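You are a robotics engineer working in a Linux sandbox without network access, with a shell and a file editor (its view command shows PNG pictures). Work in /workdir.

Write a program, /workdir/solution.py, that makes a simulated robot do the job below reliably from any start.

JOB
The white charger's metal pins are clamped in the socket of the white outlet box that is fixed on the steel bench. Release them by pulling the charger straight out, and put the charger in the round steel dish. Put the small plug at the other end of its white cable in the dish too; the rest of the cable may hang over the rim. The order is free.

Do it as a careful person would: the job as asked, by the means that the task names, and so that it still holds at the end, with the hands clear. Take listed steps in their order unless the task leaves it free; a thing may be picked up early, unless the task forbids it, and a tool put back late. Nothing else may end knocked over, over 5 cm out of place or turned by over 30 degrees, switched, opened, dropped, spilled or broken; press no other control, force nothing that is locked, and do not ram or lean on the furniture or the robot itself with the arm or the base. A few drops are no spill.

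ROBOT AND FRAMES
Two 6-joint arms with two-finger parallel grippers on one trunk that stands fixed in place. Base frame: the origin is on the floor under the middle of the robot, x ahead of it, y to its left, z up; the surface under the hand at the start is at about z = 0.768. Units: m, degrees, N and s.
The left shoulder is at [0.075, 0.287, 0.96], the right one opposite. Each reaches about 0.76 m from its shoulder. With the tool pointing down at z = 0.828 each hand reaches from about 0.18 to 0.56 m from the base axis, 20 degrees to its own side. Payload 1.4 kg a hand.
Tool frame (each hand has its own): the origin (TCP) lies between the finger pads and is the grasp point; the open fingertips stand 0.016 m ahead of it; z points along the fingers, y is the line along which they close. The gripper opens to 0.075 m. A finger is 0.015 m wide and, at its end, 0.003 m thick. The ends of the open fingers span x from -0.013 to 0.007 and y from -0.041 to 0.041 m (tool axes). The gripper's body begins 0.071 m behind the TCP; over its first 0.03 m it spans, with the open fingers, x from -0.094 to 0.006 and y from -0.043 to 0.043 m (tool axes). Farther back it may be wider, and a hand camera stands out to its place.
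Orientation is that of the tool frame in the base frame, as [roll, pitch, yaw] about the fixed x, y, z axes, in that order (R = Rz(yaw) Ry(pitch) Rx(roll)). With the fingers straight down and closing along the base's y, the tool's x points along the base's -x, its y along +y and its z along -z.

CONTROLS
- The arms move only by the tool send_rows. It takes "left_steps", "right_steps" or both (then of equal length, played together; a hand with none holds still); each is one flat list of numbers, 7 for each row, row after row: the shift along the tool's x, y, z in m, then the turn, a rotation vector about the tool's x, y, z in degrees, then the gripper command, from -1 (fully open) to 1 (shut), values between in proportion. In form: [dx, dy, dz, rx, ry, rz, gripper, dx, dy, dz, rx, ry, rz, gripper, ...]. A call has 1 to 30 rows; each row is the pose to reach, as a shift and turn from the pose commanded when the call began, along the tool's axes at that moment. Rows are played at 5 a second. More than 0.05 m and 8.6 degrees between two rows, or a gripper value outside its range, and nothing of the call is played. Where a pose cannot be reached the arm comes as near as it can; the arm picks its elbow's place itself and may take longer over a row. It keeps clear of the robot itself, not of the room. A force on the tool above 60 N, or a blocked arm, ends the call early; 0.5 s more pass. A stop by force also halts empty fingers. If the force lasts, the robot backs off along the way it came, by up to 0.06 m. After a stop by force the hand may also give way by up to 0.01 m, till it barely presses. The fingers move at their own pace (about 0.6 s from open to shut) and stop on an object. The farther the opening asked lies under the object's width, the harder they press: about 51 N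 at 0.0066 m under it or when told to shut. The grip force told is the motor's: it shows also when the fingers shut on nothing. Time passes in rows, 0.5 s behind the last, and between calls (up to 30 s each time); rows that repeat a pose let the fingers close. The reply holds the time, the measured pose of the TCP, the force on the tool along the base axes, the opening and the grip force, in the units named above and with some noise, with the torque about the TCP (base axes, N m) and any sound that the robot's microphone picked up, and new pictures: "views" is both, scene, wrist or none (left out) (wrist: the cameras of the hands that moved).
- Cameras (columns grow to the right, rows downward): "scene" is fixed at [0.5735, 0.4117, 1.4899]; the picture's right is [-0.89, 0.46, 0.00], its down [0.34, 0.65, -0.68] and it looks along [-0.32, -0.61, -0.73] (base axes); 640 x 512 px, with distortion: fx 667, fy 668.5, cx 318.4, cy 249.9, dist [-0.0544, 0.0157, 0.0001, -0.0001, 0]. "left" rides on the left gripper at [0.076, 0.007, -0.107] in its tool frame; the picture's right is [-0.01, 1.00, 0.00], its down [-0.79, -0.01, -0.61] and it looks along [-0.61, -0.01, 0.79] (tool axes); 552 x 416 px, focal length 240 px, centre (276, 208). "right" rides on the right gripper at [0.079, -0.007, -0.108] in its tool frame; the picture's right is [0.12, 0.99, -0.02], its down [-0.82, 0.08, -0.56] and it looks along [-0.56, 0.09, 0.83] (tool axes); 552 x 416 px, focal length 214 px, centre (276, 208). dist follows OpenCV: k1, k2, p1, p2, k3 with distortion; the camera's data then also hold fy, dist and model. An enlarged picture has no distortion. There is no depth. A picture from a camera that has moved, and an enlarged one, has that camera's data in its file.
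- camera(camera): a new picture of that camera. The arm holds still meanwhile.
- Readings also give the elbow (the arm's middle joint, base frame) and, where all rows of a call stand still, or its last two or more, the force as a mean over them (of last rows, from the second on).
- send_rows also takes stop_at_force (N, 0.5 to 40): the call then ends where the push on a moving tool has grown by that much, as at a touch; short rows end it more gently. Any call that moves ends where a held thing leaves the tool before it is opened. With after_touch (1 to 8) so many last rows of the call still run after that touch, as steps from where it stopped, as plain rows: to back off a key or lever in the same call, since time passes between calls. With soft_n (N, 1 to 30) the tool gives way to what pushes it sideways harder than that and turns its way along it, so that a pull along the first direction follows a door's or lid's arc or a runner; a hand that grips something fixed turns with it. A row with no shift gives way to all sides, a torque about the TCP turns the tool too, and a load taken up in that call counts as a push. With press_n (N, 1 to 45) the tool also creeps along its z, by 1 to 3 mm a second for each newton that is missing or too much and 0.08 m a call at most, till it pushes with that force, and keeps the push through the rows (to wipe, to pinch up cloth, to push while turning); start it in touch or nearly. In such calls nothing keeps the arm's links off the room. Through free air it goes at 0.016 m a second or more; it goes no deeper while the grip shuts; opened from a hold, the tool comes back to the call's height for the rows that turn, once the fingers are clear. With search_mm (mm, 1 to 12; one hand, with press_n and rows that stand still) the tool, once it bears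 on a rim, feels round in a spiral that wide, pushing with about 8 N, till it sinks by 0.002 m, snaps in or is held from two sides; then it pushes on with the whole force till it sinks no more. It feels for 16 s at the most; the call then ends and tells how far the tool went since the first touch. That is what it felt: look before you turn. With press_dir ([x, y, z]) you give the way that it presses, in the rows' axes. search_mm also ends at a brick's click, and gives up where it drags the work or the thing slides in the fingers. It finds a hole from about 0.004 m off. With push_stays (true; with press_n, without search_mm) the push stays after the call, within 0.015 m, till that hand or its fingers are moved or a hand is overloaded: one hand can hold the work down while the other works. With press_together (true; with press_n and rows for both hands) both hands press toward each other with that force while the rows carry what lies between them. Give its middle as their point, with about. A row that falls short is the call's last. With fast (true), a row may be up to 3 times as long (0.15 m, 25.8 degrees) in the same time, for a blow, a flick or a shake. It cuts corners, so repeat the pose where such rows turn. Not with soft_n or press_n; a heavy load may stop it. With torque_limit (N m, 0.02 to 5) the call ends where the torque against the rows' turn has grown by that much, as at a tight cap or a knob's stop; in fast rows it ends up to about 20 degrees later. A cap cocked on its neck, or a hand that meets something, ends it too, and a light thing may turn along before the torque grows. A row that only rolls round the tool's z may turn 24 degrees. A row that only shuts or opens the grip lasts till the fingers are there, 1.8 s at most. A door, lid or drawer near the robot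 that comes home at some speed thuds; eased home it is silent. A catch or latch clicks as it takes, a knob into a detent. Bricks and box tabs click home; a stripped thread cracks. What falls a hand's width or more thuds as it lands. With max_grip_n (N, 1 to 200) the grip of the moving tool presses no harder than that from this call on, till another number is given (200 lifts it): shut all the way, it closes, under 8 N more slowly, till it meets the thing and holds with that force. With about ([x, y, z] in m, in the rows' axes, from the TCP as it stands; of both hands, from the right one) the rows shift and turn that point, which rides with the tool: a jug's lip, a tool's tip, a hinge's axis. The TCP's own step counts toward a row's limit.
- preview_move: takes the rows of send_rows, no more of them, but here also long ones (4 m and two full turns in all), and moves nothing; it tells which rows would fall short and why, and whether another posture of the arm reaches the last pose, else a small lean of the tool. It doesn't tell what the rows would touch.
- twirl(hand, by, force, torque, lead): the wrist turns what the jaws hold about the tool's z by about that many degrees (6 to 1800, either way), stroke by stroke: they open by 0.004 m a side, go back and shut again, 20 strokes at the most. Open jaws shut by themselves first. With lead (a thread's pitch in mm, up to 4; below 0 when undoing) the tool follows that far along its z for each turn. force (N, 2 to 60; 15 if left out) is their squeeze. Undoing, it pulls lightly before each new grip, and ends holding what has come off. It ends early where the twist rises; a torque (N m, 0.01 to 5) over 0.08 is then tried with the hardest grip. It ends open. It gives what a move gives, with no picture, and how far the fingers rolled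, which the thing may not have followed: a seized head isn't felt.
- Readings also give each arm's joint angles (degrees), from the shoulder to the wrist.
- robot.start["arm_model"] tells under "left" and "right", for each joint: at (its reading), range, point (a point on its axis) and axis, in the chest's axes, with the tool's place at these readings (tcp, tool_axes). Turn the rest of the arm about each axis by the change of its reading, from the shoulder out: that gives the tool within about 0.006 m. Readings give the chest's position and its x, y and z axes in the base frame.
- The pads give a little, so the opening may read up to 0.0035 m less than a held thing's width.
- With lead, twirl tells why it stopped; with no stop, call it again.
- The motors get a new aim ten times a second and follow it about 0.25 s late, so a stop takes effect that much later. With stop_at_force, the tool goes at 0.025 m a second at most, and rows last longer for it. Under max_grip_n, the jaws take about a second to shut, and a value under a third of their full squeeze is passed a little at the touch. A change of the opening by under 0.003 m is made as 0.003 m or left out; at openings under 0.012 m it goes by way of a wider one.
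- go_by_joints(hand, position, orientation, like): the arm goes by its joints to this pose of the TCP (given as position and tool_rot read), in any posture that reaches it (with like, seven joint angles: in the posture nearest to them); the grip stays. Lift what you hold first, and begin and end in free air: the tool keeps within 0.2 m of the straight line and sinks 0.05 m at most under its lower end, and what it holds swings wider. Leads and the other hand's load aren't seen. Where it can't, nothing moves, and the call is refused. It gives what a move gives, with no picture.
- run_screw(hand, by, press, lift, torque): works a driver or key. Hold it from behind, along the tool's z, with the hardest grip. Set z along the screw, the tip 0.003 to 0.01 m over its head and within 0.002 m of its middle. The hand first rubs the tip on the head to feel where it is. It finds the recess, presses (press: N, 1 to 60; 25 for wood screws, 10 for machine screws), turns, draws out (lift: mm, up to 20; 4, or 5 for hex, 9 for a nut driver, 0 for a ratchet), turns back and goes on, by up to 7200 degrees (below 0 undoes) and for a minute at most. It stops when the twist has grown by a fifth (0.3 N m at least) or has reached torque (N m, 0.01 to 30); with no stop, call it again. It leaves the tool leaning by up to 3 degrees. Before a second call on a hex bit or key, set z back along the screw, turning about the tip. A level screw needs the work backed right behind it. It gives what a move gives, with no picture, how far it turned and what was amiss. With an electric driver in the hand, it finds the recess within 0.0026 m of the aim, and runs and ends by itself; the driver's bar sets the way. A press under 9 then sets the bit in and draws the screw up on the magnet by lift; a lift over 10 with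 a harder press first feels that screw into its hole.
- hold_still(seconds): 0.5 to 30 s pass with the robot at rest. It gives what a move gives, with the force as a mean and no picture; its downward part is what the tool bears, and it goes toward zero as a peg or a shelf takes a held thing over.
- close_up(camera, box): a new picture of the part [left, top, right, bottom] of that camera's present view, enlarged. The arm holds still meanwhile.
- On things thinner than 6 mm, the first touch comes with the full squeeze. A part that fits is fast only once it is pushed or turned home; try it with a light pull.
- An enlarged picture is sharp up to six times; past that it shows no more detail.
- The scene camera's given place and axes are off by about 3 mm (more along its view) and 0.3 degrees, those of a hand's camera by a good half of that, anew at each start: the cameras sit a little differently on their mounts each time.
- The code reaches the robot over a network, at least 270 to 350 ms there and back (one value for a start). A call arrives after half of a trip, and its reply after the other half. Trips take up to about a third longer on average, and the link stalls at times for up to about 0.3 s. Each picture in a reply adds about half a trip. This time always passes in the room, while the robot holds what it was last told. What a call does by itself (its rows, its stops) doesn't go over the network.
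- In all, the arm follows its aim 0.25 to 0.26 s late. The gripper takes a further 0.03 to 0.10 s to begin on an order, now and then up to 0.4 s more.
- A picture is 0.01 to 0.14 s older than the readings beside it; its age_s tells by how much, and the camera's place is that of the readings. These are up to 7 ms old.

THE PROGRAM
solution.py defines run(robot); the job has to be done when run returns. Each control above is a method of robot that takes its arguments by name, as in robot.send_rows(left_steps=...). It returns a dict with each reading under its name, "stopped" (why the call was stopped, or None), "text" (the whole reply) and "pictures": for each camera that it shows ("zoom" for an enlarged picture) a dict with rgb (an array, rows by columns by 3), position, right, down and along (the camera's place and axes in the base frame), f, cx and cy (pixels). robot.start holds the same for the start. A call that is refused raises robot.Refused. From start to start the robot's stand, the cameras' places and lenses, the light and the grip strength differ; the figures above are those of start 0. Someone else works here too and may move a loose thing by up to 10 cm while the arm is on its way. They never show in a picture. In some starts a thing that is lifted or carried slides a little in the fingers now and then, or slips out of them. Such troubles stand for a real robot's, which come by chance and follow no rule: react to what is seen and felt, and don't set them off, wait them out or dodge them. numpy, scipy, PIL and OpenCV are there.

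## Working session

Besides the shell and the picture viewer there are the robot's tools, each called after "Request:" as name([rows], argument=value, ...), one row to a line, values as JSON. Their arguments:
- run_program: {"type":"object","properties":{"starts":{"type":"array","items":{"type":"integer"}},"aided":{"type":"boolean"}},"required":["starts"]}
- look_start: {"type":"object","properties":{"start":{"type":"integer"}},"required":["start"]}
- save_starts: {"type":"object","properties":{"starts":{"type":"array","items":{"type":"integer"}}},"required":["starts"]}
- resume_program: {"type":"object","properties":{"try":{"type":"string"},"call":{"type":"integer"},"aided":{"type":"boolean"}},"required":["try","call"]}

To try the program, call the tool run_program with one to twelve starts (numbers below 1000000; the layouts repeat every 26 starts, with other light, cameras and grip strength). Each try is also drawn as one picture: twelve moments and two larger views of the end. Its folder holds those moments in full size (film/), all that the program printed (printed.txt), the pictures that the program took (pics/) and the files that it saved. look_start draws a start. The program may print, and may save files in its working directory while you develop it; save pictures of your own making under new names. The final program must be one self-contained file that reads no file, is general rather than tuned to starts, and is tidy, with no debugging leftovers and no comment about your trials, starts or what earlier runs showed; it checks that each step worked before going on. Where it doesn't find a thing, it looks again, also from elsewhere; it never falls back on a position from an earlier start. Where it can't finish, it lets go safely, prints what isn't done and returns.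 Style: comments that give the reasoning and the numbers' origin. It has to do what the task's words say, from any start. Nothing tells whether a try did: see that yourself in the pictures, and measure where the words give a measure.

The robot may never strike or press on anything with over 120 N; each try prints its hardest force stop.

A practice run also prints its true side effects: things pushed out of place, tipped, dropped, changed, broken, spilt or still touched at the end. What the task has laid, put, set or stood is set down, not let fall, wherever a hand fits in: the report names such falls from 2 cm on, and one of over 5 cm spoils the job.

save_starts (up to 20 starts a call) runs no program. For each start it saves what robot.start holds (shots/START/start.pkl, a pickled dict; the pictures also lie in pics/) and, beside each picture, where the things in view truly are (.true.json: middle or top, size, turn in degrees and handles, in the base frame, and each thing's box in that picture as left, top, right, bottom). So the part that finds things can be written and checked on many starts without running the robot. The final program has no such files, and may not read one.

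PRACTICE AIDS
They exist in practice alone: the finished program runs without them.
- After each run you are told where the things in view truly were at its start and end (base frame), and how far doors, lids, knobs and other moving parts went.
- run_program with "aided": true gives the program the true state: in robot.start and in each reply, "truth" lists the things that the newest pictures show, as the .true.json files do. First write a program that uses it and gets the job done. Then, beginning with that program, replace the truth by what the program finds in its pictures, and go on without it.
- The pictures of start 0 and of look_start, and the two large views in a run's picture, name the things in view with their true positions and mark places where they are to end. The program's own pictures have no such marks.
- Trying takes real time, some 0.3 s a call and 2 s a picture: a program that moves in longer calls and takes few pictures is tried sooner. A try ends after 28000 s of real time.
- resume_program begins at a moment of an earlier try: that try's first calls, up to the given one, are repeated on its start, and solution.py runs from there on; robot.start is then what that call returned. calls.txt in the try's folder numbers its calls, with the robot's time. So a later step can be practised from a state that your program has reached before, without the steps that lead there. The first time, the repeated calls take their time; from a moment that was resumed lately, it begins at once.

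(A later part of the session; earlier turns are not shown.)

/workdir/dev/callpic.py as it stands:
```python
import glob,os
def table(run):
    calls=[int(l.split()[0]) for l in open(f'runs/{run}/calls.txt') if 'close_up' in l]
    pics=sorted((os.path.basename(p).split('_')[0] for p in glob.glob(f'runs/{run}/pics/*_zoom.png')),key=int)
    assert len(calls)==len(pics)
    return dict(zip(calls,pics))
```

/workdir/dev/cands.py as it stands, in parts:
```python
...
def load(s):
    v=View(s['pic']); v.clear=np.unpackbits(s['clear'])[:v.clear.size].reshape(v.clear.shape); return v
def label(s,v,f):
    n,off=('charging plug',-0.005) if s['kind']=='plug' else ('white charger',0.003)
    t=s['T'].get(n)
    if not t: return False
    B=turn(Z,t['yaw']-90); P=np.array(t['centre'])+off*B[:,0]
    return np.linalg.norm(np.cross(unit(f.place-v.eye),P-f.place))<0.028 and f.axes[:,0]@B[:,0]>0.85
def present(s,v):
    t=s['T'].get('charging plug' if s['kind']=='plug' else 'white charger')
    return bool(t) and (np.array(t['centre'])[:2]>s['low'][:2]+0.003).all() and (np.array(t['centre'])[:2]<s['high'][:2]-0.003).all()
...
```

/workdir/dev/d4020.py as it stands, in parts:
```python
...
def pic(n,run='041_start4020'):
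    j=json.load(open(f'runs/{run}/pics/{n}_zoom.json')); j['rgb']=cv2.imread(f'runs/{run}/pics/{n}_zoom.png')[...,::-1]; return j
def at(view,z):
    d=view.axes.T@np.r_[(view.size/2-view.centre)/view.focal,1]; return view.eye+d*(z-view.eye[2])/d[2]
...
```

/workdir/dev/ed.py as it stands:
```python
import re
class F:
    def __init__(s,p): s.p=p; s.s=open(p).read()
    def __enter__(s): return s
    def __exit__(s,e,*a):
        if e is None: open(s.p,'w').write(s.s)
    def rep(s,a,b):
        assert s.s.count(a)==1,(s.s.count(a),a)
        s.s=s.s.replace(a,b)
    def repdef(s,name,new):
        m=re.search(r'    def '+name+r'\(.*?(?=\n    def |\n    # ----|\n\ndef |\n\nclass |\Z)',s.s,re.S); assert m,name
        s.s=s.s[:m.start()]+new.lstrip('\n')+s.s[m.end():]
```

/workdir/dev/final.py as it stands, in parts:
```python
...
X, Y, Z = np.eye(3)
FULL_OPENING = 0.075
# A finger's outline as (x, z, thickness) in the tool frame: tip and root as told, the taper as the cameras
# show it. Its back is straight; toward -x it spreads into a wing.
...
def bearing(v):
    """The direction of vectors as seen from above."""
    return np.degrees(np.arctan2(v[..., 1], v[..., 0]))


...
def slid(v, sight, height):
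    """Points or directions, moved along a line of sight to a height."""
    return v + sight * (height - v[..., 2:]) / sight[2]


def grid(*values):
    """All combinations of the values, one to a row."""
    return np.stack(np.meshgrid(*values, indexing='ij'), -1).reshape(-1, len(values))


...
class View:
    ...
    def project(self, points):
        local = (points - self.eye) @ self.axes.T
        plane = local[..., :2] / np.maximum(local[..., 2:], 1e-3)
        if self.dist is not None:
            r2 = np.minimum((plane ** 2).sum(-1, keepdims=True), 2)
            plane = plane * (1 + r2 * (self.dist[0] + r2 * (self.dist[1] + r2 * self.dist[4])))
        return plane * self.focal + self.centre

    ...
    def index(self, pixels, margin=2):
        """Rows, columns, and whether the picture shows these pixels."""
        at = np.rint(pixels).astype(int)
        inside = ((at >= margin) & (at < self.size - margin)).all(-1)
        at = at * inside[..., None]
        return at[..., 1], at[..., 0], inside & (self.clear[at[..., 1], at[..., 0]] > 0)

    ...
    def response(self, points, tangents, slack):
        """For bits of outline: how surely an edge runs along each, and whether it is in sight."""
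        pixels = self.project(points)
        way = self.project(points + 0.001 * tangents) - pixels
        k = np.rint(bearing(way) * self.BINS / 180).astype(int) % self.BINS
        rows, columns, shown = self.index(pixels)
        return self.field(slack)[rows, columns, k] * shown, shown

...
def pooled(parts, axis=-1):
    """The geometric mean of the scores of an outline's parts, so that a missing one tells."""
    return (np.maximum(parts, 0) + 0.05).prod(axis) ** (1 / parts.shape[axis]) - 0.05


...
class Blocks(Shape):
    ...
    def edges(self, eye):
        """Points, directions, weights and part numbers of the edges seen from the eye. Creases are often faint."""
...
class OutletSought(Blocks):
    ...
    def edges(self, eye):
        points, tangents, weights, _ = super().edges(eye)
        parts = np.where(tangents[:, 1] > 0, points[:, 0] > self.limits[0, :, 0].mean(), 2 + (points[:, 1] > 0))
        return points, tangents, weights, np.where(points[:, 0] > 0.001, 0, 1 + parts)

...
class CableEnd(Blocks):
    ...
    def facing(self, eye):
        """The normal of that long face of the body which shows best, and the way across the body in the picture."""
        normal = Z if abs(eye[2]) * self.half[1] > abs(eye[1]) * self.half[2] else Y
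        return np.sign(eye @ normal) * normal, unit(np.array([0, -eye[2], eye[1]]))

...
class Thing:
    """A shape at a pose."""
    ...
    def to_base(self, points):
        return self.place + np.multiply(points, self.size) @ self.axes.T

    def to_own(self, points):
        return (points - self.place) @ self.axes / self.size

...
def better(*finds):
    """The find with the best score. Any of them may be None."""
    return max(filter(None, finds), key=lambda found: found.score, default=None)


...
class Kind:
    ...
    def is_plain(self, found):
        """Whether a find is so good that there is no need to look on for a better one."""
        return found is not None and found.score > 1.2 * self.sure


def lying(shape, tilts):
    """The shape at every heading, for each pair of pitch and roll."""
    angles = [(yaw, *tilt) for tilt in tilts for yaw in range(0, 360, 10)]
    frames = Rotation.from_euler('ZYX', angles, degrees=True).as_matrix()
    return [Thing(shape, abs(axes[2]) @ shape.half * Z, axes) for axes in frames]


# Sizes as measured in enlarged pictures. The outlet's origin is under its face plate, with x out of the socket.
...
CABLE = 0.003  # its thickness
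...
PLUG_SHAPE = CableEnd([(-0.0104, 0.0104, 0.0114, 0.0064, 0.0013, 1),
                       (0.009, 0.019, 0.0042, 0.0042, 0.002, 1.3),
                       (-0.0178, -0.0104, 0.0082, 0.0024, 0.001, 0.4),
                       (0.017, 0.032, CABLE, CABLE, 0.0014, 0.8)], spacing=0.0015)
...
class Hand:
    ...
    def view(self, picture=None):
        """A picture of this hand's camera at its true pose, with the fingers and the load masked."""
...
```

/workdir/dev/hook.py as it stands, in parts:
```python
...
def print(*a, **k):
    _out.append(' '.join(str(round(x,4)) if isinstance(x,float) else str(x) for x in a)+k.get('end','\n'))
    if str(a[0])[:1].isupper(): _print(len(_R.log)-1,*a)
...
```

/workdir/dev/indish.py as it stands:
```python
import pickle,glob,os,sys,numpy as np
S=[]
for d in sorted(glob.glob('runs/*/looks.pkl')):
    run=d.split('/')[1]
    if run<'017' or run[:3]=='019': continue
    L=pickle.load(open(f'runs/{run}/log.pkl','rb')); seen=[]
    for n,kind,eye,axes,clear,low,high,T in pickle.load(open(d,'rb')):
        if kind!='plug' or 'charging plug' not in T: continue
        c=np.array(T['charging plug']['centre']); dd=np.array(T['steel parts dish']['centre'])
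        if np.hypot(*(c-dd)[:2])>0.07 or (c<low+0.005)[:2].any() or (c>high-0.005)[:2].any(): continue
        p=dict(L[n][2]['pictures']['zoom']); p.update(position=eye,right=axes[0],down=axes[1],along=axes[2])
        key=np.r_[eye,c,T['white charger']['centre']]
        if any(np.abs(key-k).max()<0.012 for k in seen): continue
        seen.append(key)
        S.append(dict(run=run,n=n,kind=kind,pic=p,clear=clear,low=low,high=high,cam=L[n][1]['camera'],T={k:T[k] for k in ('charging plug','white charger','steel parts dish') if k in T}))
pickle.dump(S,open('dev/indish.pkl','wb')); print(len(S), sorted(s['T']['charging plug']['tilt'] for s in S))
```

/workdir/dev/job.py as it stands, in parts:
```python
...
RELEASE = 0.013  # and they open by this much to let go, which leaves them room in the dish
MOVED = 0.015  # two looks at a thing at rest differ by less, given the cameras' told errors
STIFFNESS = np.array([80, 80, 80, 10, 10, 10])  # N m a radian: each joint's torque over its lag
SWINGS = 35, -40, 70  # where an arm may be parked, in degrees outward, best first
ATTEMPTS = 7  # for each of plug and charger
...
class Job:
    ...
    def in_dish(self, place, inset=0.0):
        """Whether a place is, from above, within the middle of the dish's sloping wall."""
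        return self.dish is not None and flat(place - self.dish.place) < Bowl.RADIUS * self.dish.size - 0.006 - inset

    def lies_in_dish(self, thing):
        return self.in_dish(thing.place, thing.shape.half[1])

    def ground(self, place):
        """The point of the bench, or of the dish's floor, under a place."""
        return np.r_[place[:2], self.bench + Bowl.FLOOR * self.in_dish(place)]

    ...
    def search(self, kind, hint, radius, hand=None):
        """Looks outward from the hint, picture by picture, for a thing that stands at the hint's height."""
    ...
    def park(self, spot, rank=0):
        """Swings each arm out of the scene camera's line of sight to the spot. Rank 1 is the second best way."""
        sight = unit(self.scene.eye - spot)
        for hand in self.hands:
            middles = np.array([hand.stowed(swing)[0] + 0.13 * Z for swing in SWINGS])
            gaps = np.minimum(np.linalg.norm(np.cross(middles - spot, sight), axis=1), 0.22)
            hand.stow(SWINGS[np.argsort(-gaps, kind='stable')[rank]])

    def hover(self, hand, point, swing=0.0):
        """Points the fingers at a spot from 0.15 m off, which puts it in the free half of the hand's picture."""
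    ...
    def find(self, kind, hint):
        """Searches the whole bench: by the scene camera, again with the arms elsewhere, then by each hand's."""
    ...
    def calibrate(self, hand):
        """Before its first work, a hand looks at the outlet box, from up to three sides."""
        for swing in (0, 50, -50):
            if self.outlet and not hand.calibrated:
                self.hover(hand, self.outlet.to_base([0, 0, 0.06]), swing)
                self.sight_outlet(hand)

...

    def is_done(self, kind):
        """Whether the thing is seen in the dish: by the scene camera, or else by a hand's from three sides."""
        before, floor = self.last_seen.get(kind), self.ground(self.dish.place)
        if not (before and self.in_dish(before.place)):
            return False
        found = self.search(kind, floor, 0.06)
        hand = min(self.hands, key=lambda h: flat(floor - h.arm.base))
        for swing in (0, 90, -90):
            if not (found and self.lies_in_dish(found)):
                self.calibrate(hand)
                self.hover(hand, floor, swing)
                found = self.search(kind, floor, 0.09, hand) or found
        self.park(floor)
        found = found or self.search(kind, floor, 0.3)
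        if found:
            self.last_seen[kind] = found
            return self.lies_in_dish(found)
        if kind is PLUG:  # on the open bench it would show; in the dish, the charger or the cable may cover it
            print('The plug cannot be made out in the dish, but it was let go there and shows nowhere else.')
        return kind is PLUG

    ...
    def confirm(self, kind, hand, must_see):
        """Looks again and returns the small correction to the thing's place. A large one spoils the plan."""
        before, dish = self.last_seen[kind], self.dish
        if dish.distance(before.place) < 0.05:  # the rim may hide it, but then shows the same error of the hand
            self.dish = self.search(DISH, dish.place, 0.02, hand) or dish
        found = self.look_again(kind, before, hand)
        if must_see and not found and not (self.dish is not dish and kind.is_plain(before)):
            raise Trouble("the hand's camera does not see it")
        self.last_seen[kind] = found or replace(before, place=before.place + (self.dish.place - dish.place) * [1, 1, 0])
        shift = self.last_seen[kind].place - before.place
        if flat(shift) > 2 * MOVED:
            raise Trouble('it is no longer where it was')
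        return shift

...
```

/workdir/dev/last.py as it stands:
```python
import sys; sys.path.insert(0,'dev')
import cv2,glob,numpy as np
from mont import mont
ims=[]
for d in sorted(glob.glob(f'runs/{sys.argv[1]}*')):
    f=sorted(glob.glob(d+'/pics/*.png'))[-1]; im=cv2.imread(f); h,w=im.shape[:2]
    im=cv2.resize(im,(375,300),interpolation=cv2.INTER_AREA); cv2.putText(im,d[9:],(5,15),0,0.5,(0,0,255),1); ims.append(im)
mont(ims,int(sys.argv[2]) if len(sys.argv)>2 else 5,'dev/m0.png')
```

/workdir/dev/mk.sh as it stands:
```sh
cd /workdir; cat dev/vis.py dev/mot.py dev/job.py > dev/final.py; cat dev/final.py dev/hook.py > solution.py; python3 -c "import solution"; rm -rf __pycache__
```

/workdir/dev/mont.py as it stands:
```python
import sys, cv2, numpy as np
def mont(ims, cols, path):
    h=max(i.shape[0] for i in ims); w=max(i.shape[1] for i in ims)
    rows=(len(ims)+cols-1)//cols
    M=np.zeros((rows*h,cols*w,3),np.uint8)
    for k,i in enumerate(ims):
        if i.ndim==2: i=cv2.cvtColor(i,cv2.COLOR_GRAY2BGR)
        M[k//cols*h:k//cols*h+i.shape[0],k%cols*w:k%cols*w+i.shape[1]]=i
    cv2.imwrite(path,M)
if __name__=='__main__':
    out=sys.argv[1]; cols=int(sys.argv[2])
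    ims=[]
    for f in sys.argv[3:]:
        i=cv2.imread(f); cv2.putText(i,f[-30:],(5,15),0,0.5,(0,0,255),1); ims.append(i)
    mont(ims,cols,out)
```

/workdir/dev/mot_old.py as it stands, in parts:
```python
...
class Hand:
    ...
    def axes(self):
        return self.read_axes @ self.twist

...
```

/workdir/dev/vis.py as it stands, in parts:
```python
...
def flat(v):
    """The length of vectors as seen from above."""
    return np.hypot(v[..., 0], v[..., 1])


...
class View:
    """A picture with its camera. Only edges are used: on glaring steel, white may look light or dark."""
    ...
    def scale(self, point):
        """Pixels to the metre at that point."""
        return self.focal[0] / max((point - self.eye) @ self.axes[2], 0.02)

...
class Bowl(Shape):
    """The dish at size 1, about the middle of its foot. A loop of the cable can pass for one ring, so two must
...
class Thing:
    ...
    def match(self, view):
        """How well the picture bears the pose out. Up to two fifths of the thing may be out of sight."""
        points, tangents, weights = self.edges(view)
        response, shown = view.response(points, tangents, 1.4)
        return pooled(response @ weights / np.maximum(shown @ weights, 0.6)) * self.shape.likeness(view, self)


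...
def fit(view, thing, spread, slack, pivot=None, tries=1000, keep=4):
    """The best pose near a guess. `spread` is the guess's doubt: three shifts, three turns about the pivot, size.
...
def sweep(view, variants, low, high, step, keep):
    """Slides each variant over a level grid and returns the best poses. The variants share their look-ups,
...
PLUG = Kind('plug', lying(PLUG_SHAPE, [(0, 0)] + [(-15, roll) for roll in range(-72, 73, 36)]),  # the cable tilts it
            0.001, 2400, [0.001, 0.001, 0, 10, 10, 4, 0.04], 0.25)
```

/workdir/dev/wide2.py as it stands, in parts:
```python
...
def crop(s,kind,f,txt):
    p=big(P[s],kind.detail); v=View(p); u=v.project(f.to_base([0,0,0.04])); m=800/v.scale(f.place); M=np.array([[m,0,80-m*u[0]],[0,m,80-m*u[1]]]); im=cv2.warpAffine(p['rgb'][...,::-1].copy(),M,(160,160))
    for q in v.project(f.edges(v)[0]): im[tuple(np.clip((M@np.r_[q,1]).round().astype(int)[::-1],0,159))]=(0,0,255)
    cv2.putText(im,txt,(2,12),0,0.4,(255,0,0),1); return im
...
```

View /workdir/dev/m0.png

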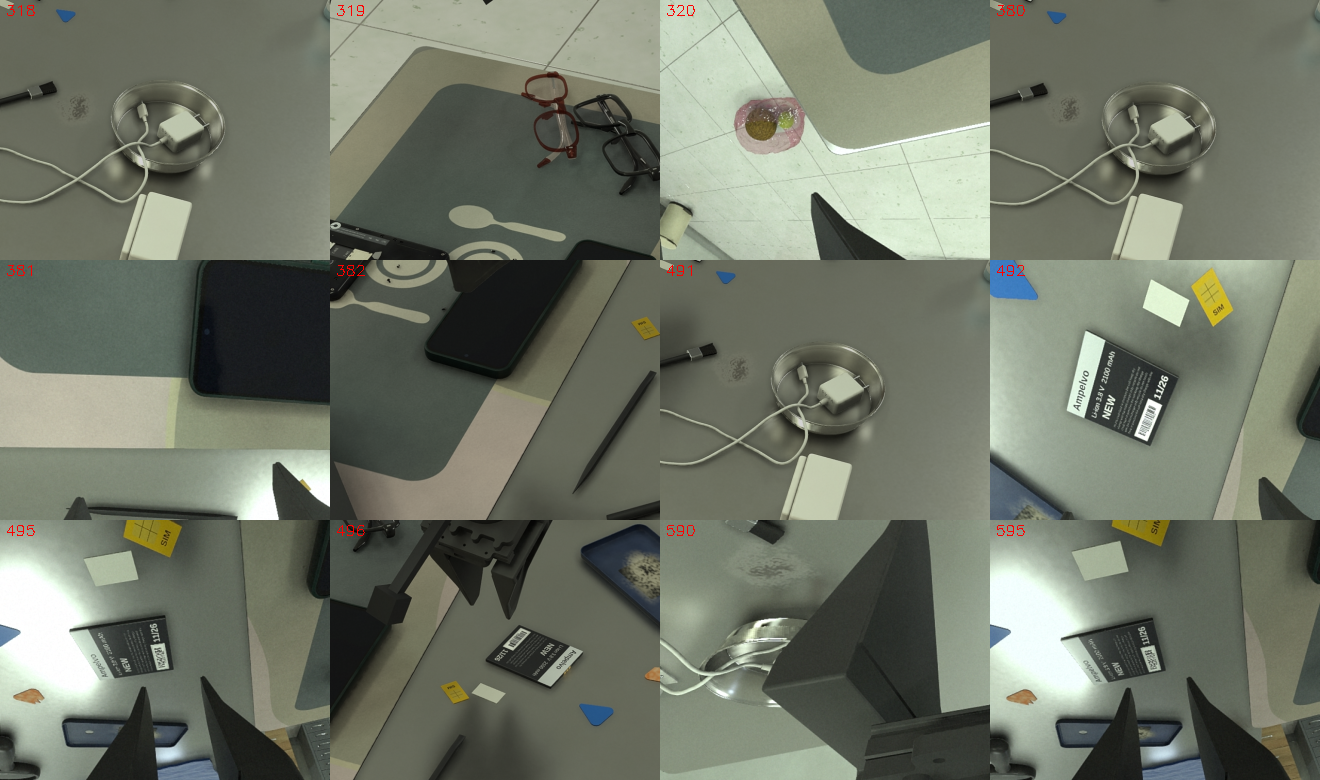

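```bash
cd /workdir && cat > dev/neg.py <<'EOF'
# test set from 041_start4020 in the format of small.pkl
from d4020 import *
from callpic import table
import pickle
T=table('041_start4020'); S=[]; keys=[]
b=0.767; dish=np.array([0.579,0.079,b])
for c,n in T.items():
    if c<137: continue
    P=pic(n); v=View(P); m=at(v,b); cam='scene' if v.size[0]==640 else 'hand'
    sc=v.scale(m)
    if cam=='scene' and not 2200<sc<2700: continue
    if cam=='hand' and (sc<1550 or flat(m-v.eye)>0.45): continue
    key=np.r_[v.eye,m]
    if any(abs(key-k).max()<0.03 for k in keys): continue
    keys.append(key)
    r=0.095 if cam=='scene' else 0.08
    if flat(m-dish)<0.05: m[2]+=Bowl.FLOOR
    P['rgb']=P['rgb'].copy()
    S.append(dict(run='041_start4020',n=c,kind='plug',pic=P,clear=np.packbits(v.clear),low=m-r*(X+Y),high=m+r*(X+Y),cam=cam,
      T={'charging plug':dict(centre=[0.563,0.114,0.787],yaw=-107+90,tilt=45)}))
print(len(S),sum(s['cam']=='hand' for s in S))
pickle.dump(S,open('dev/neg.pkl','wb'))
EOF
python3 -B dev/neg.py; python3 -B dev/indish.py; python3 -c "
import pickle
print(len(pickle.load(open('dev/small.pkl','rb'))))"
cat > dev/allc.py <<'EOF'
# candidate poses (after snap) for all test pictures
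import sys; sys.path.insert(0,'dev')
from feat import *
import vis
from multiprocessing import Pool
S=sum((pickle.load(open(f'dev/{n}.pkl','rb')) for n in ('small','indish','neg')),[])
def one(i):
    s=S[i]; v=load(s); A=[]
    vis.better=lambda *f: A.extend(f)
    for x in sweep(v,PLUG.variants,s['low'],s['high'],PLUG.step,10): fit(v,x,PLUG.spread,0.7*PLUG.step)
    return [(f.place,f.axes,f.size,f.score,f.match(v)-f.score) for f in A]
if __name__=='__main__':
    with Pool(2) as p: R=p.map(one,range(len(S)),1)
    pickle.dump(R,open('dev/allc.pkl','wb'))
EOF
OMP_NUM_THREADS=1 nohup python3 -B dev/allc.py > dev/allc.log 2>&1; cat dev/allc.log
```

```text
138 71
229 [53, 53, 53, 53, 53, 53, 53, 53, 54, 54, 54, 54, 54, 54, 54, 54, 54, 55, 55, 56, 56, 56, 56, 57, 59, 61, 61, 62, 62, 63, 63, 64, 64, 64, 67, 67, 67, 67, 68, 68, 68, 68, 68, 68, 70, 70, 71, 71, 72, 72, 72, 72, 72, 72, 72, 73, 73, 73, 73, 73, 73, 74, 75, 76, 76, 76, 76, 76, 76, 76, 76, 76, 76, 77, 77, 77, 77, 77, 77, 78, 78, 78, 78, 79, 79, 79, 79, 79, 79, 80, 80, 80, 80, 80, 80, 80, 80, 80, 80, 80, 80, 80, 80, 80, 81, 81, 81, 81, 81, 81, 81, 81, 81, 81, 81, 81, 81, 81, 81, 81, 81, 81, 81, 82, 82, 82, 82, 82, 82, 82, 82, 82, 82, 83, 83, 83, 83, 83, 83, 83, 83, 83, 83, 83, 83, 84, 84, 84, 84, 85, 85, 85, 85, 85, 85, 85, 85, 86, 86, 86, 86, 86, 86, 86, 86, 87, 87, 87, 87, 87, 87, 88, 88, 89, 89, 90, 90, 90, 90, 90, 90, 90, 90, 90, 90, 90, 90, 90, 90, 90, 90, 90, 90, 90, 90, 90, 90, 90, 90, 90, 90, 90, 90, 90, 90, 90, 90, 90, 90, 90, 90, 90, 90, 90, 91, 91, 91, 93, 93, 96, 96, 98, 98, 98, 100, 100, 100, 100, 100]
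85
Still running in the background as job /tmp/bash_jobs.1000/7020688348af (pid 10824).
```

```bash
cd /workdir && cat > dev/ev3.py <<'EOF'
import sys; sys.path.insert(0,'dev')
from allc import *
R=pickle.load(open('dev/allc.pkl','rb'))
def trail(view, thing, steps=14):
    start=thing.to_base(thing.shape.limits[1,1,0]*X)
    places, headings, sums, counts = start[None], np.array([bearing(slid(thing.axes[:,0],start-view.eye,0))]), np.zeros((1,2)), np.zeros(1)
    own=view.grey[view.index(view.project(thing.to_base(np.outer(thing.shape.limits[1,1,0]-np.array([.002,.004,.006]),X))))[:2]].mean()
    for k in range(steps):
        bends=np.arange(-24,25,6)
        headings=(headings[:,None]+bends).ravel()
        places,sums,counts=(np.repeat(a,len(bends),0) for a in (places,sums,counts))
        ways=np.c_[np.cos(np.radians(headings)),np.sin(np.radians(headings)),0*headings]
        places=places+0.005*ways
        (l,sl),(r,sr)=(view.response(places+s*CABLE/2*np.cross(Z,ways),ways,0.0006*view.scale(start)) for s in (-1,1))
        g=view.grey[view.index(view.project(places))[:2]]
        w=1/(1+((g-own)/(0.25*own+1))**4)
        sums=sums+np.c_[l,r]*w[:,None]*(1 if k>2 else 0.3); counts=counts+(sl&sr)*(1 if k>2 else 0.3)
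        sc=pooled((sums+0.15*(counts.max()-counts)[:,None])/max(counts.max(),1e-9))
        best=np.argsort(-sc)[:60]
        places,headings,sums,counts=places[best],headings[best],sums[best],counts[best]
    return pooled(sums[0]/max(counts[0],1e-9)),counts[0]
def stats(view,thing):
    self=thing.shape
    normal, across = self.facing(thing.to_own(view.eye))
    breadth = abs(across) @ self.half
    face = (grid(np.linspace(-0.7, 0.7, 6), [-0.4, 0, 0.4]) @ [X, np.cross(X, normal)] + normal) * self.half
    relief = np.outer(self.limits[1, 1, 0] - np.linspace(0.002, 0.006, 3), X) + 0.001 * thing.axes[2]
    line, aside = np.outer(np.linspace(-0.7, 2.2, 10), X * self.half), (breadth + 0.002) * across
    own, left, right = (view.grey[view.index(view.project(thing.to_base(points)))[:2]] for points in (np.r_[face, relief], line + aside, line - aside))
    p,t,w=thing.edges(view); r,sh=view.response(p,t,1.4)
    return dict(own=own,left=left,right=right,b=min(breadth/self.half[1],1),nz=thing.axes[2]@normal,raw=pooled(r@w/np.maximum(sh@w,0.6)),parts=r@w/np.maximum(sh@w,0.6))
def one(i):
    s=S[i]; v=load(s); out=[]
    for *x,pen in R[i]:
        f=Thing(PLUG_SHAPE,*x); d=stats(v,f)
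        if d['raw']<0.2 or f.score<0.06: continue
        d.update(x=x,pen=pen,old=f.score,lab=label(s,v,f)); d['trail'],d['cnt']=trail(v,f); out.append(d)
    return out,present(s,v)
if __name__=='__main__':
    with Pool(2) as p: pickle.dump(p.map(one,range(len(S)),1),open('dev/ev3.pkl','wb'))
EOF
time OMP_NUM_THREADS=1 python3 -B dev/ev3.py
cat > dev/ev4.py <<'EOF'
import sys; sys.path.insert(0,'dev')
from allc import *
E=pickle.load(open('dev/ev3.pkl','rb'))
def rep(name,fn,th=0.25,show=False):
    pos=[];neg=[]
    for i,(C,pres) in enumerate(E):
        P=max(((fn(c),i,k) for k,c in enumerate(C) if c['lab']),default=None)
        N=max(((fn(c),i,k) for k,c in enumerate(C) if not c['lab'] and not (P and P[0]>fn(c) and np.linalg.norm(c['x'][0]-C[P[2]]['x'][0])<0.02)),default=None)
        if P: pos.append(P)
        if N: neg.append(N)
    pos.sort(); neg.sort(reverse=True); p=np.array(pos)[:,0]; n=np.array(neg)[:,0]
    print(name,'pos',len(p),'miss',(p<th).sum(),'false',(n>th).sum(),'| miss at 0/3/10 false',(p<=n[0]).sum(),(p<=n[3]).sum(),(p<=n[10]).sum(),'negs',n[[0,1,3,10]],'pos q',np.percentile(p,[3,10,50]))
    if show:
        ims=[]
        for sc,i,k in pos[:16]+neg[:16]:
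            c=E[i][0][k]; ims.append(crop(S[i],load(S[i]),Thing(PLUG_SHAPE,*c['x']),f"{sc:.2f} r{c['raw']:.2f} t{c['trail']:.2f}/{c['cnt']:.0f} #{i}"))
        mont(ims,8,'dev/m0.png')
    return pos,neg
def like(c,a=0.0,g=0.0):
    own=c['own']; grain=0.07*own.mean()+1
    contrast=min(abs(c['left']-own.mean()).mean(),abs(c['right']-own.mean()).mean())
    o=own.copy(); o[:18]/=1-a*(1-c['nz'])
    return c['b']*min(contrast/grain,1)/(1+(o.std()/grain/(2+g*(1-c['nz'])))**2)
if __name__=='__main__':
    pos,neg=rep('old',lambda c:c['old'])
    print(np.percentile([E[i][0][k]['trail'] for _,i,k in pos],[0,1,3,10,25,50]),np.array([E[i][0][k]['trail'] for _,i,k in neg[:25]]))
    for a,g in ((.3,0),(.5,0),(0,3),(0,6),(.3,3)): rep(f'a{a} g{g}',lambda c:c['raw']*like(c,a,g)-c['pen'])
EOF
python3 -B dev/ev4.py
```

```text
old pos 273 miss 53 false 5 | miss at 0/3/10 false 209 68 50 negs [0.49 0.35 0.28 0.24] pos q [0.11 0.18 0.41]
[0.08 0.12 0.2  0.33 0.47 0.59] [0.65 0.26 0.05 0.54 0.63 0.11 0.23 0.45 0.69 0.67 1.19 0.55 0.25 0.7  0.02 0.45 0.35 0.12 0.54 0.47 0.73 0.62 0.42 0.55 0.54]
a0.3 g0 pos 273 miss 56 false 7 | miss at 0/3/10 false 224 69 48 negs [0.5  0.34 0.29 0.23] pos q [0.11 0.18 0.41]
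a0.5 g0 pos 273 miss 59 false 6 | miss at 0/3/10 false 224 71 52 negs [0.5  0.33 0.29 0.23] pos q [0.11 0.18 0.41]
a0 g3 pos 273 miss 51 false 17 | miss at 0/3/10 false 221 80 59 negs [0.5  0.37 0.32 0.27] pos q [0.13 0.19 0.42]
a0 g6 pos 273 miss 44 false 29 | miss at 0/3/10 false 227 90 59 negs [0.51 0.4  0.35 0.28] pos q [0.16 0.21 0.42]
a0.3 g3 pos 273 miss 50 false 13 | miss at 0/3/10 false 229 80 55 negs [0.51 0.37 0.32 0.26] pos q [0.13 0.2  0.41]
real	1m25.836s
user	2m42.239s
sys	0m4.994s
```

```bash
cd /workdir && python3 -B - <<'EOF'
import sys; sys.path.insert(0,'dev')
from ev4 import *
pos,neg=rep('old',lambda c:c['old'],show=True)
print([(i,S[i]['run'],S[i]['n'],S[i]['cam']) for _,i,k in neg[:6]])
print('bench pos',np.array([p[0] for p in pos if p[1]<85]))
EOF
```

```text
old pos 273 miss 53 false 5 | miss at 0/3/10 false 209 68 50 negs [0.49 0.35 0.28 0.24] pos q [0.11 0.18 0.41]
[(313, '032_start117', 440, 'scene'), (124, '020_start114', 183, 'left'), (436, '041_start4020', 528, 'hand'), (200, '024_start2011', 86, 'scene'), (270, '027_start121', 256, 'scene'), (416, '041_start4020', 433, 'hand')]
bench pos [0.13 0.16 0.19 0.22 0.25 0.26 0.28 0.29 0.3  0.31 0.31 0.32 0.33 0.35 0.36 0.36 0.36 0.37 0.37 0.38 0.38 0.39 0.39 0.4  0.4  0.41 0.42 0.42 0.42 0.42 0.43 0.43 0.43 0.43 0.43 0.44 0.44 0.44 0.46
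 0.46 0.46 0.46 0.47 0.47 0.48 0.48 0.49 0.49 0.49 0.5  0.5  0.51 0.51 0.51 0.52 0.52 0.52 0.52 0.52 0.53 0.54 0.57 0.59 0.63]
```

View /workdir/dev/m0.png

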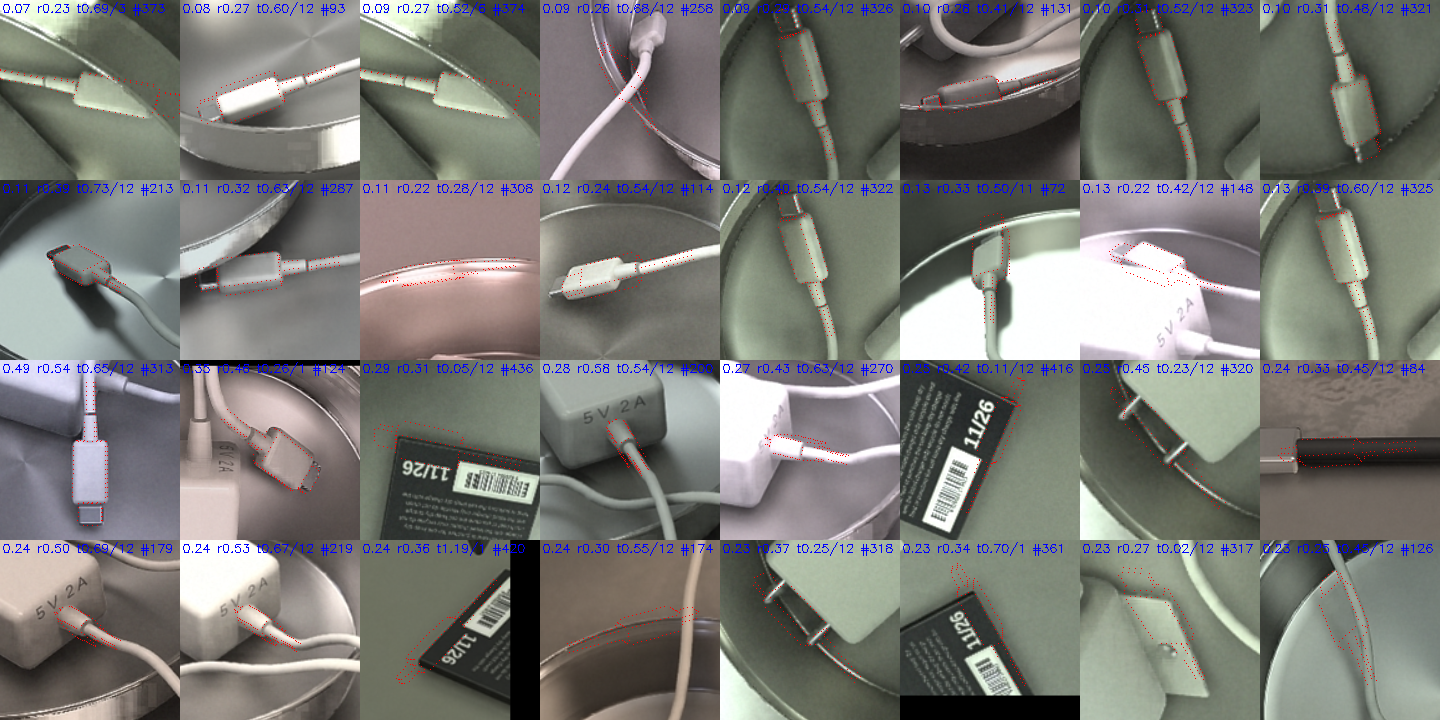

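```bash
cd /workdir && python3 -B - <<'EOF'
import sys; sys.path.insert(0,'dev')
from ev4 import *
pos,neg=rep('old',lambda c:c['old'])
P=sorted([p for p in pos if p[0]>0.25],key=lambda p:E[p[1]][0][p[2]]['trail'])
ims=[]
for sc,i,k in P[:18]:
    c=E[i][0][k]; s=S[i]; v=load(s); b=Thing(PLUG_SHAPE,*c['x'])
    u=v.project(b.to_base([0.04,0,0])); m=1500/v.scale(b.place); M=np.array([[m,0,100-m*u[0]],[0,m,100-m*u[1]]]); im=cv2.warpAffine(s['pic']['rgb'][...,::-1].copy(),M,(200,200))
    cv2.circle(im,tuple((M@np.r_[v.project(b.place),1]).astype(int).tolist()),2,(0,0,255),-1)
    cv2.putText(im,f"{sc:.2f} t{c['trail']:.2f}/{c['cnt']:.0f} #{i} {s['cam']}",(2,12),0,0.4,(255,0,0),1); ims.append(im)
mont(ims,6,'dev/m0.png')
print([(round(sc,2),round(E[i][0][k]['trail'],2),round(E[i][0][k]['cnt'])) for sc,i,k in neg if i>330 and flat(E[i][0][k]['x'][0]-[0.579,0.079,0])>0.1][:30].__repr__().replace('np.float64',''))
EOF
```

```text
old pos 273 miss 53 false 5 | miss at 0/3/10 false 209 68 50 negs [0.49 0.35 0.28 0.24] pos q [0.11 0.18 0.41]
[((0.29), (0.05), 12), ((0.25), (0.11), 12), ((0.24), (1.19), 1), ((0.23), (0.7), 1), ((0.22), (0.12), 12), ((0.22), (0.47), 4), ((0.21), (0.55), 12), ((0.21), (0.15), 12), ((0.21), (1114.62), 0), ((0.21), (0.1), 12), ((0.21), (0.06), 12), ((0.2), (0.55), 12), ((0.2), (0.24), 12), ((0.2), (0.52), 12), ((0.2), (0.21), 12), ((0.2), (0.29), 12), ((0.2), (0.05), 12), ((0.2), (0.35), 12), ((0.19), (0.4), 12), ((0.19), (0.6), 12), ((0.19), (0.41), 12), ((0.19), (0.17), 6), ((0.19), (0.37), 12), ((0.19), (0.25), 10), ((0.18), (0.5), 12), ((0.18), (0.08), 12), ((0.18), (0.03), 8), ((0.17), (0.48), 12), ((0.17), (0.63), 12), ((0.17), (0.2), 12)]
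```

View /workdir/dev/m0.png

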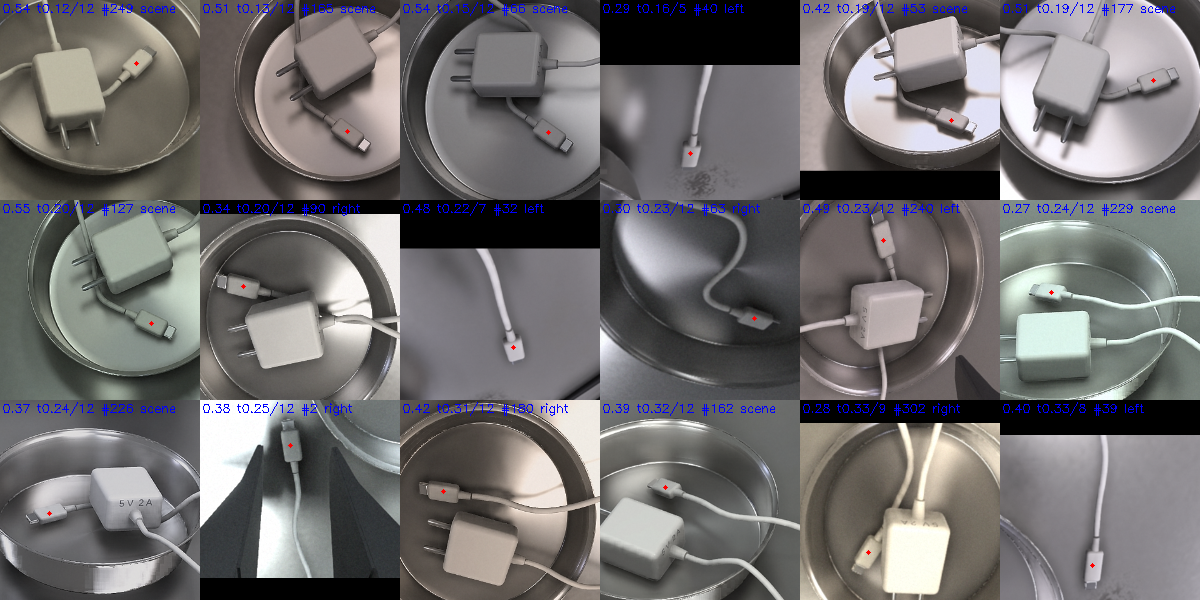

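```bash
cd /workdir && python3 -B - <<'EOF'
import sys; sys.path.insert(0,'dev')
from ed import F
with F('dev/vis.py') as f:
    f.rep('''        return found is not None and found.score > 1.2 * self.sure
''','''        return found is not None and found.score > 1.2 * self.sure

    def bears_out(self, first, second):
        """Whether a second look confirms a find. Unless one of them is plain, they must agree to 10 degrees and
        to the cameras' errors, as a chance likeness in clutter seldom survives a change of viewpoint."""
        if second is None:
            return False
        alike = flat(second.place - first.place) < MOVED and second.axes[:, 0] @ first.axes[:, 0] > 0.985
        return alike or self.is_plain(better(first, second))
''')
    f.rep('''FULL_OPENING = 0.075
''','''MOVED = 0.015  # two looks at a thing at rest differ by less, given the cameras' told errors
FULL_OPENING = 0.075
''')
with F('dev/job.py') as f:
    f.rep('''MOVED = 0.015  # two looks at a thing at rest differ by less, given the cameras' told errors
''','')
    f.rep('''    def is_done(self, kind):
''','''    def peer(self, kind, place, radius, swing):
        """Searches round a place by the camera of the nearer hand."""
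        hand = min(self.hands, key=lambda h: flat(place - h.arm.base))
        self.calibrate(hand)
        self.hover(hand, self.ground(place), swing)
        return self.search(kind, self.ground(place), radius, hand)

    def find_stray(self, kind, found):
        """Looks for a thing that has left the dish, as far out as the cable would spring back. So wide a search
        may turn up clutter that is faintly like it, so a doubtful find counts only if a closer look bears it out."""
        if not kind.is_plain(found):
            found = better(found, self.search(kind, self.dish.place, 0.25))
        if found and not kind.is_plain(found):
            if not any(kind.bears_out(found, self.peer(kind, found.place, 0.02, swing)) for swing in (45, -45)):
                found = None
            self.park(self.dish.place)
        return found

    def is_done(self, kind):
''')
    f.rep('''        hand = min(self.hands, key=lambda h: flat(floor - h.arm.base))
        for swing in (0, 90, -90):
            if not (found and self.lies_in_dish(found)):
                self.calibrate(hand)
                self.hover(hand, floor, swing)
                found = self.search(kind, floor, 0.09, hand) or found
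        self.park(floor)
        found = found or self.search(kind, floor, 0.3)
''','''        for swing in (0, 90, -90):
            if not self.lies_in_dish(found):
                found = self.peer(kind, floor, 0.09, swing) or found
        self.park(floor)
        if not self.lies_in_dish(found):
            found = self.find_stray(kind, found)
''')
    f.rep('''        return self.in_dish(thing.place, thing.shape.half[1])
''','''        return thing is not None and self.in_dish(thing.place, thing.shape.half[1])
''')
    f.rep("in the dish, the charger or the cable may cover it","in the dish it may lie covered, or on edge and in shade")
    f.rep('''        if must_see and not found and not (self.dish is not dish and kind.is_plain(before)):
''','''        if must_see and not kind.bears_out(before, found) and not (self.dish is not dish and kind.is_plain(before)):
''')
EOF
sh dev/mk.sh; awk 'length>120' dev/final.py; diff dev/sol_039.py dev/final.py; cat dev/fault.py; echo ------; cat dev/fault2.py
```

```text
18a19
> MOVED = 0.015  # two looks at a thing at rest differ by less, given the cameras' told errors
432a434,441
>     def bears_out(self, first, second):
>         """Whether a second look confirms a find. Unless one of them is plain, they must agree to 10 degrees and
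>         to the cameras' errors, as a chance likeness in clutter seldom survives a change of viewpoint."""
>         if second is None:
>             return False
>         alike = flat(second.place - first.place) < MOVED and second.axes[:, 0] @ first.axes[:, 0] > 0.985
>         return alike or self.is_plain(better(first, second))
> 
712d720
< MOVED = 0.015  # two looks at a thing at rest differ by less, given the cameras' told errors
758c766
<         return self.in_dish(thing.place, thing.shape.half[1])
---
>         return thing is not None and self.in_dish(thing.place, thing.shape.half[1])
868a877,894
>     def peer(self, kind, place, radius, swing):
>         """Searches round a place by the camera of the nearer hand."""
>         hand = min(self.hands, key=lambda h: flat(place - h.arm.base))
>         self.calibrate(hand)
>         self.hover(hand, self.ground(place), swing)
>         return self.search(kind, self.ground(place), radius, hand)
> 
>     def find_stray(self, kind, found):
>         """Looks for a thing that has left the dish, as far out as the cable would spring back. So wide a search
>         may turn up clutter that is faintly like it, so a doubtful find counts only if a closer look bears it out."""
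>         if not kind.is_plain(found):
>             found = better(found, self.search(kind, self.dish.place, 0.25))
>         if found and not kind.is_plain(found):
>             if not any(kind.bears_out(found, self.peer(kind, found.place, 0.02, swing)) for swing in (45, -45)):
>                 found = None
>             self.park(self.dish.place)
>         return found
> 
875d900
<         hand = min(self.hands, key=lambda h: flat(floor - h.arm.base))
877,880c902,903
<             if not (found and self.lies_in_dish(found)):
<                 self.calibrate(hand)
<                 self.hover(hand, floor, swing)
<                 found = self.search(kind, floor, 0.09, hand) or found
---
>             if not self.lies_in_dish(found):
>                 found = self.peer(kind, floor, 0.09, swing) or found
882c905,906
<         found = found or self.search(kind, floor, 0.3)
---
>         if not self.lies_in_dish(found):
>             found = self.find_stray(kind, found)
886c910
<         if kind is PLUG:  # on the open bench it would show; in the dish, the charger or the cable may cover it
---
>         if kind is PLUG:  # on the open bench it would show; in the dish it may lie covered, or on edge and in shade
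1017c1041
<         if must_see and not found and not (self.dish is not dish and kind.is_plain(before)):
---
>         if must_see and not kind.bears_out(before, found) and not (self.dish is not dish and kind.is_plain(before)):

_done=set(); _rng=None
def _once(k):
    global _rng
    if _rng is None: _rng=np.random.default_rng(int(_R.start['pictures']['scene']['rgb'].sum()))
    if k in _done: return False
    _done.add(k); return True
_carry=Job.carry
def _c(s,hand,place,axes):
    name='plug' if hand.load.shape is PLUG_SHAPE else 'charger'
    if s.in_dish(place) and _once('drop'+name):
        share=_rng.uniform(0.1,0.85); p0=hand.pose()[0]
        a=hand.pose(hand.aim+share*(hand.joints_for(place,axes)-hand.aim))[1]
        _carry(s,hand,p0+share*(place-p0),a)
        hand.grip(hand.width+0.02); hand.grip(0)
        print(f'FAULT drop {name} at r {flat(hand.pose()[0]-s.dish.place):.3f} width {hand.width}')
        raise Trouble('held thing left')
    _carry(s,hand,place,axes)
Job.carry=_c
_pick=Job.pick_up
def _p(s,kind):
    if _once('move'):
        t=s.last_seen[kind]; t.place=t.place+turn(Z,_rng.uniform(0,360))@[_rng.uniform(0.03,0.1),0,0]
    return _pick(s,kind)
Job.pick_up=_p
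_deliver=Job.deliver
def _d(s,hand,kind,limit):
    if 'dropplug' in _done and _once('dish'):
        s.dish.place=s.dish.place+turn(Z,_rng.uniform(0,360))@[_rng.uniform(0.03,0.08),0,0]
    return _deliver(s,hand,kind,limit)
Job.deliver=_d
------
_done=set(); _rng=None
def _once(k):
    global _rng
    if _rng is None: _rng=np.random.default_rng(int(_R.start['pictures']['scene']['rgb'].sum()))
    if k in _done: return False
    _done.add(k); return True
_carry=Job.carry
def _c(s,hand,place,axes):
    if hand.load.shape is PLUG_SHAPE and s.in_dish(place) and _once('drop'):
        want=_rng.uniform(0.06,0.085); p0=hand.pose()[0]
        sh=np.linspace(0,1,101); share=sh[np.argmax(flat(p0+sh[:,None]*(place-p0)-s.dish.place)<want)]
        a=hand.pose(hand.aim+share*(hand.joints_for(place,axes)-hand.aim))[1]
        _carry(s,hand,p0+share*(place-p0),a)
        hand.grip(hand.width+0.02); hand.grip(0)
        print(f'FAULT drop plug at r {flat(hand.pose()[0]-s.dish.place):.3f} width {hand.width}')
        raise Trouble('held thing left')
    _carry(s,hand,place,axes)
Job.carry=_c
_wrap(Job,'shut_on',lambda s,r,n,hand,thing: thing.shape is PLUG_SHAPE and print(f'Held {hand.width} at {hand.load.to_own(TIPS)[0]:.3f} r {flat(thing.place-s.dish.place):.3f}'))
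```

Request:
run_program(starts=[4020,3024])

```text
start 4020: the program ran to its end; ended at 387 s after 167 calls; force stops 0; side effects: none; picture: runs/042_start4020/film.png
truly, at the start (base frame, m): 
truly, at the end (base frame, m): 
166 The plug cannot be made out in the dish, but it was let go there and shows nowhere else.
cpu 121

start 3024: the program ran to its end; ended at 175 s after 88 calls; force stops 0; side effects: none; picture: runs/042_start3024/film.png
truly, at the start (base frame, m): white charger middle [0.339, -0.028, 0.816], turned 136.0 degrees; steel parts dish middle [0.471, -0.187, 0.785], turned 136.0 degrees; charging plug middle [0.519, -0.078, 0.767], turned -140.0 degrees; white charging lead middle [0.48, 0.053, 0.77]; small dust brush middle [0.628, -0.101, 0.768], turned -30.0 degrees
truly, at the end (base frame, m): white charger middle [0.487, -0.194, 0.793], turned -171.0 degrees; steel parts dish middle [0.472, -0.189, 0.785], turned 138.0 degrees; charging plug middle [0.455, -0.22, 0.784], turned -172.0 degrees; screen cleaner bottle middle [0.563, -0.657, 0.819], turned 99.0 degrees
cpu 44
```

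```bash
cd /workdir && tail -22 runs/042_start4020/trace.txt | cut -c1-170; python3 dev/last.py 042 2
```

```text
101-101 search dish 0.02 right 0.57 at [575.8  80.1 767.2] yaw 0
102-102 search charger 0.02 right 0.69 at [353.2  -2.4 780.3] yaw 139
103 choose right charger 0.0
105-105 search charger 0.02 right 0.45 at [349.1   0.  780.3] yaw -41
108 touch_down 7 3.0 rad 1.7 hd/roll/lean [-40.5   0.1  41.1]
115 shut right 0.0371 hd/roll/lean [-40.4   0.1  41.1]
117 choose right charger 10.0
117 carry calls 2 height 0.078
119-119 search dish 0.02 right 0.46 at [575.8  79.1 767.1] yaw -0
122 touch_down 7 5.1 rad 5.2 hd/roll/lean [10.1  0.7 46.6]
131 park 35 -71
131 outlet 0.58 empty
134 park 35 -36
135-135 search dish 0.6 scene 0.5 at [579.   79.1 767.1] yaw -0
136-136 search plug 0.06 scene None 
138-140 search plug 0.09 left None 
142-146 search plug 0.09 left None 
149-153 search plug 0.09 left None 
154 park 35 -36
156-166 search plug 0.25 scene None 
The plug cannot be made out in the dish, but it was let go there and shows nowhere else.
167-167 search charger 0.06 scene 0.34 at [587.2  67.7 798.8] yaw 17
```

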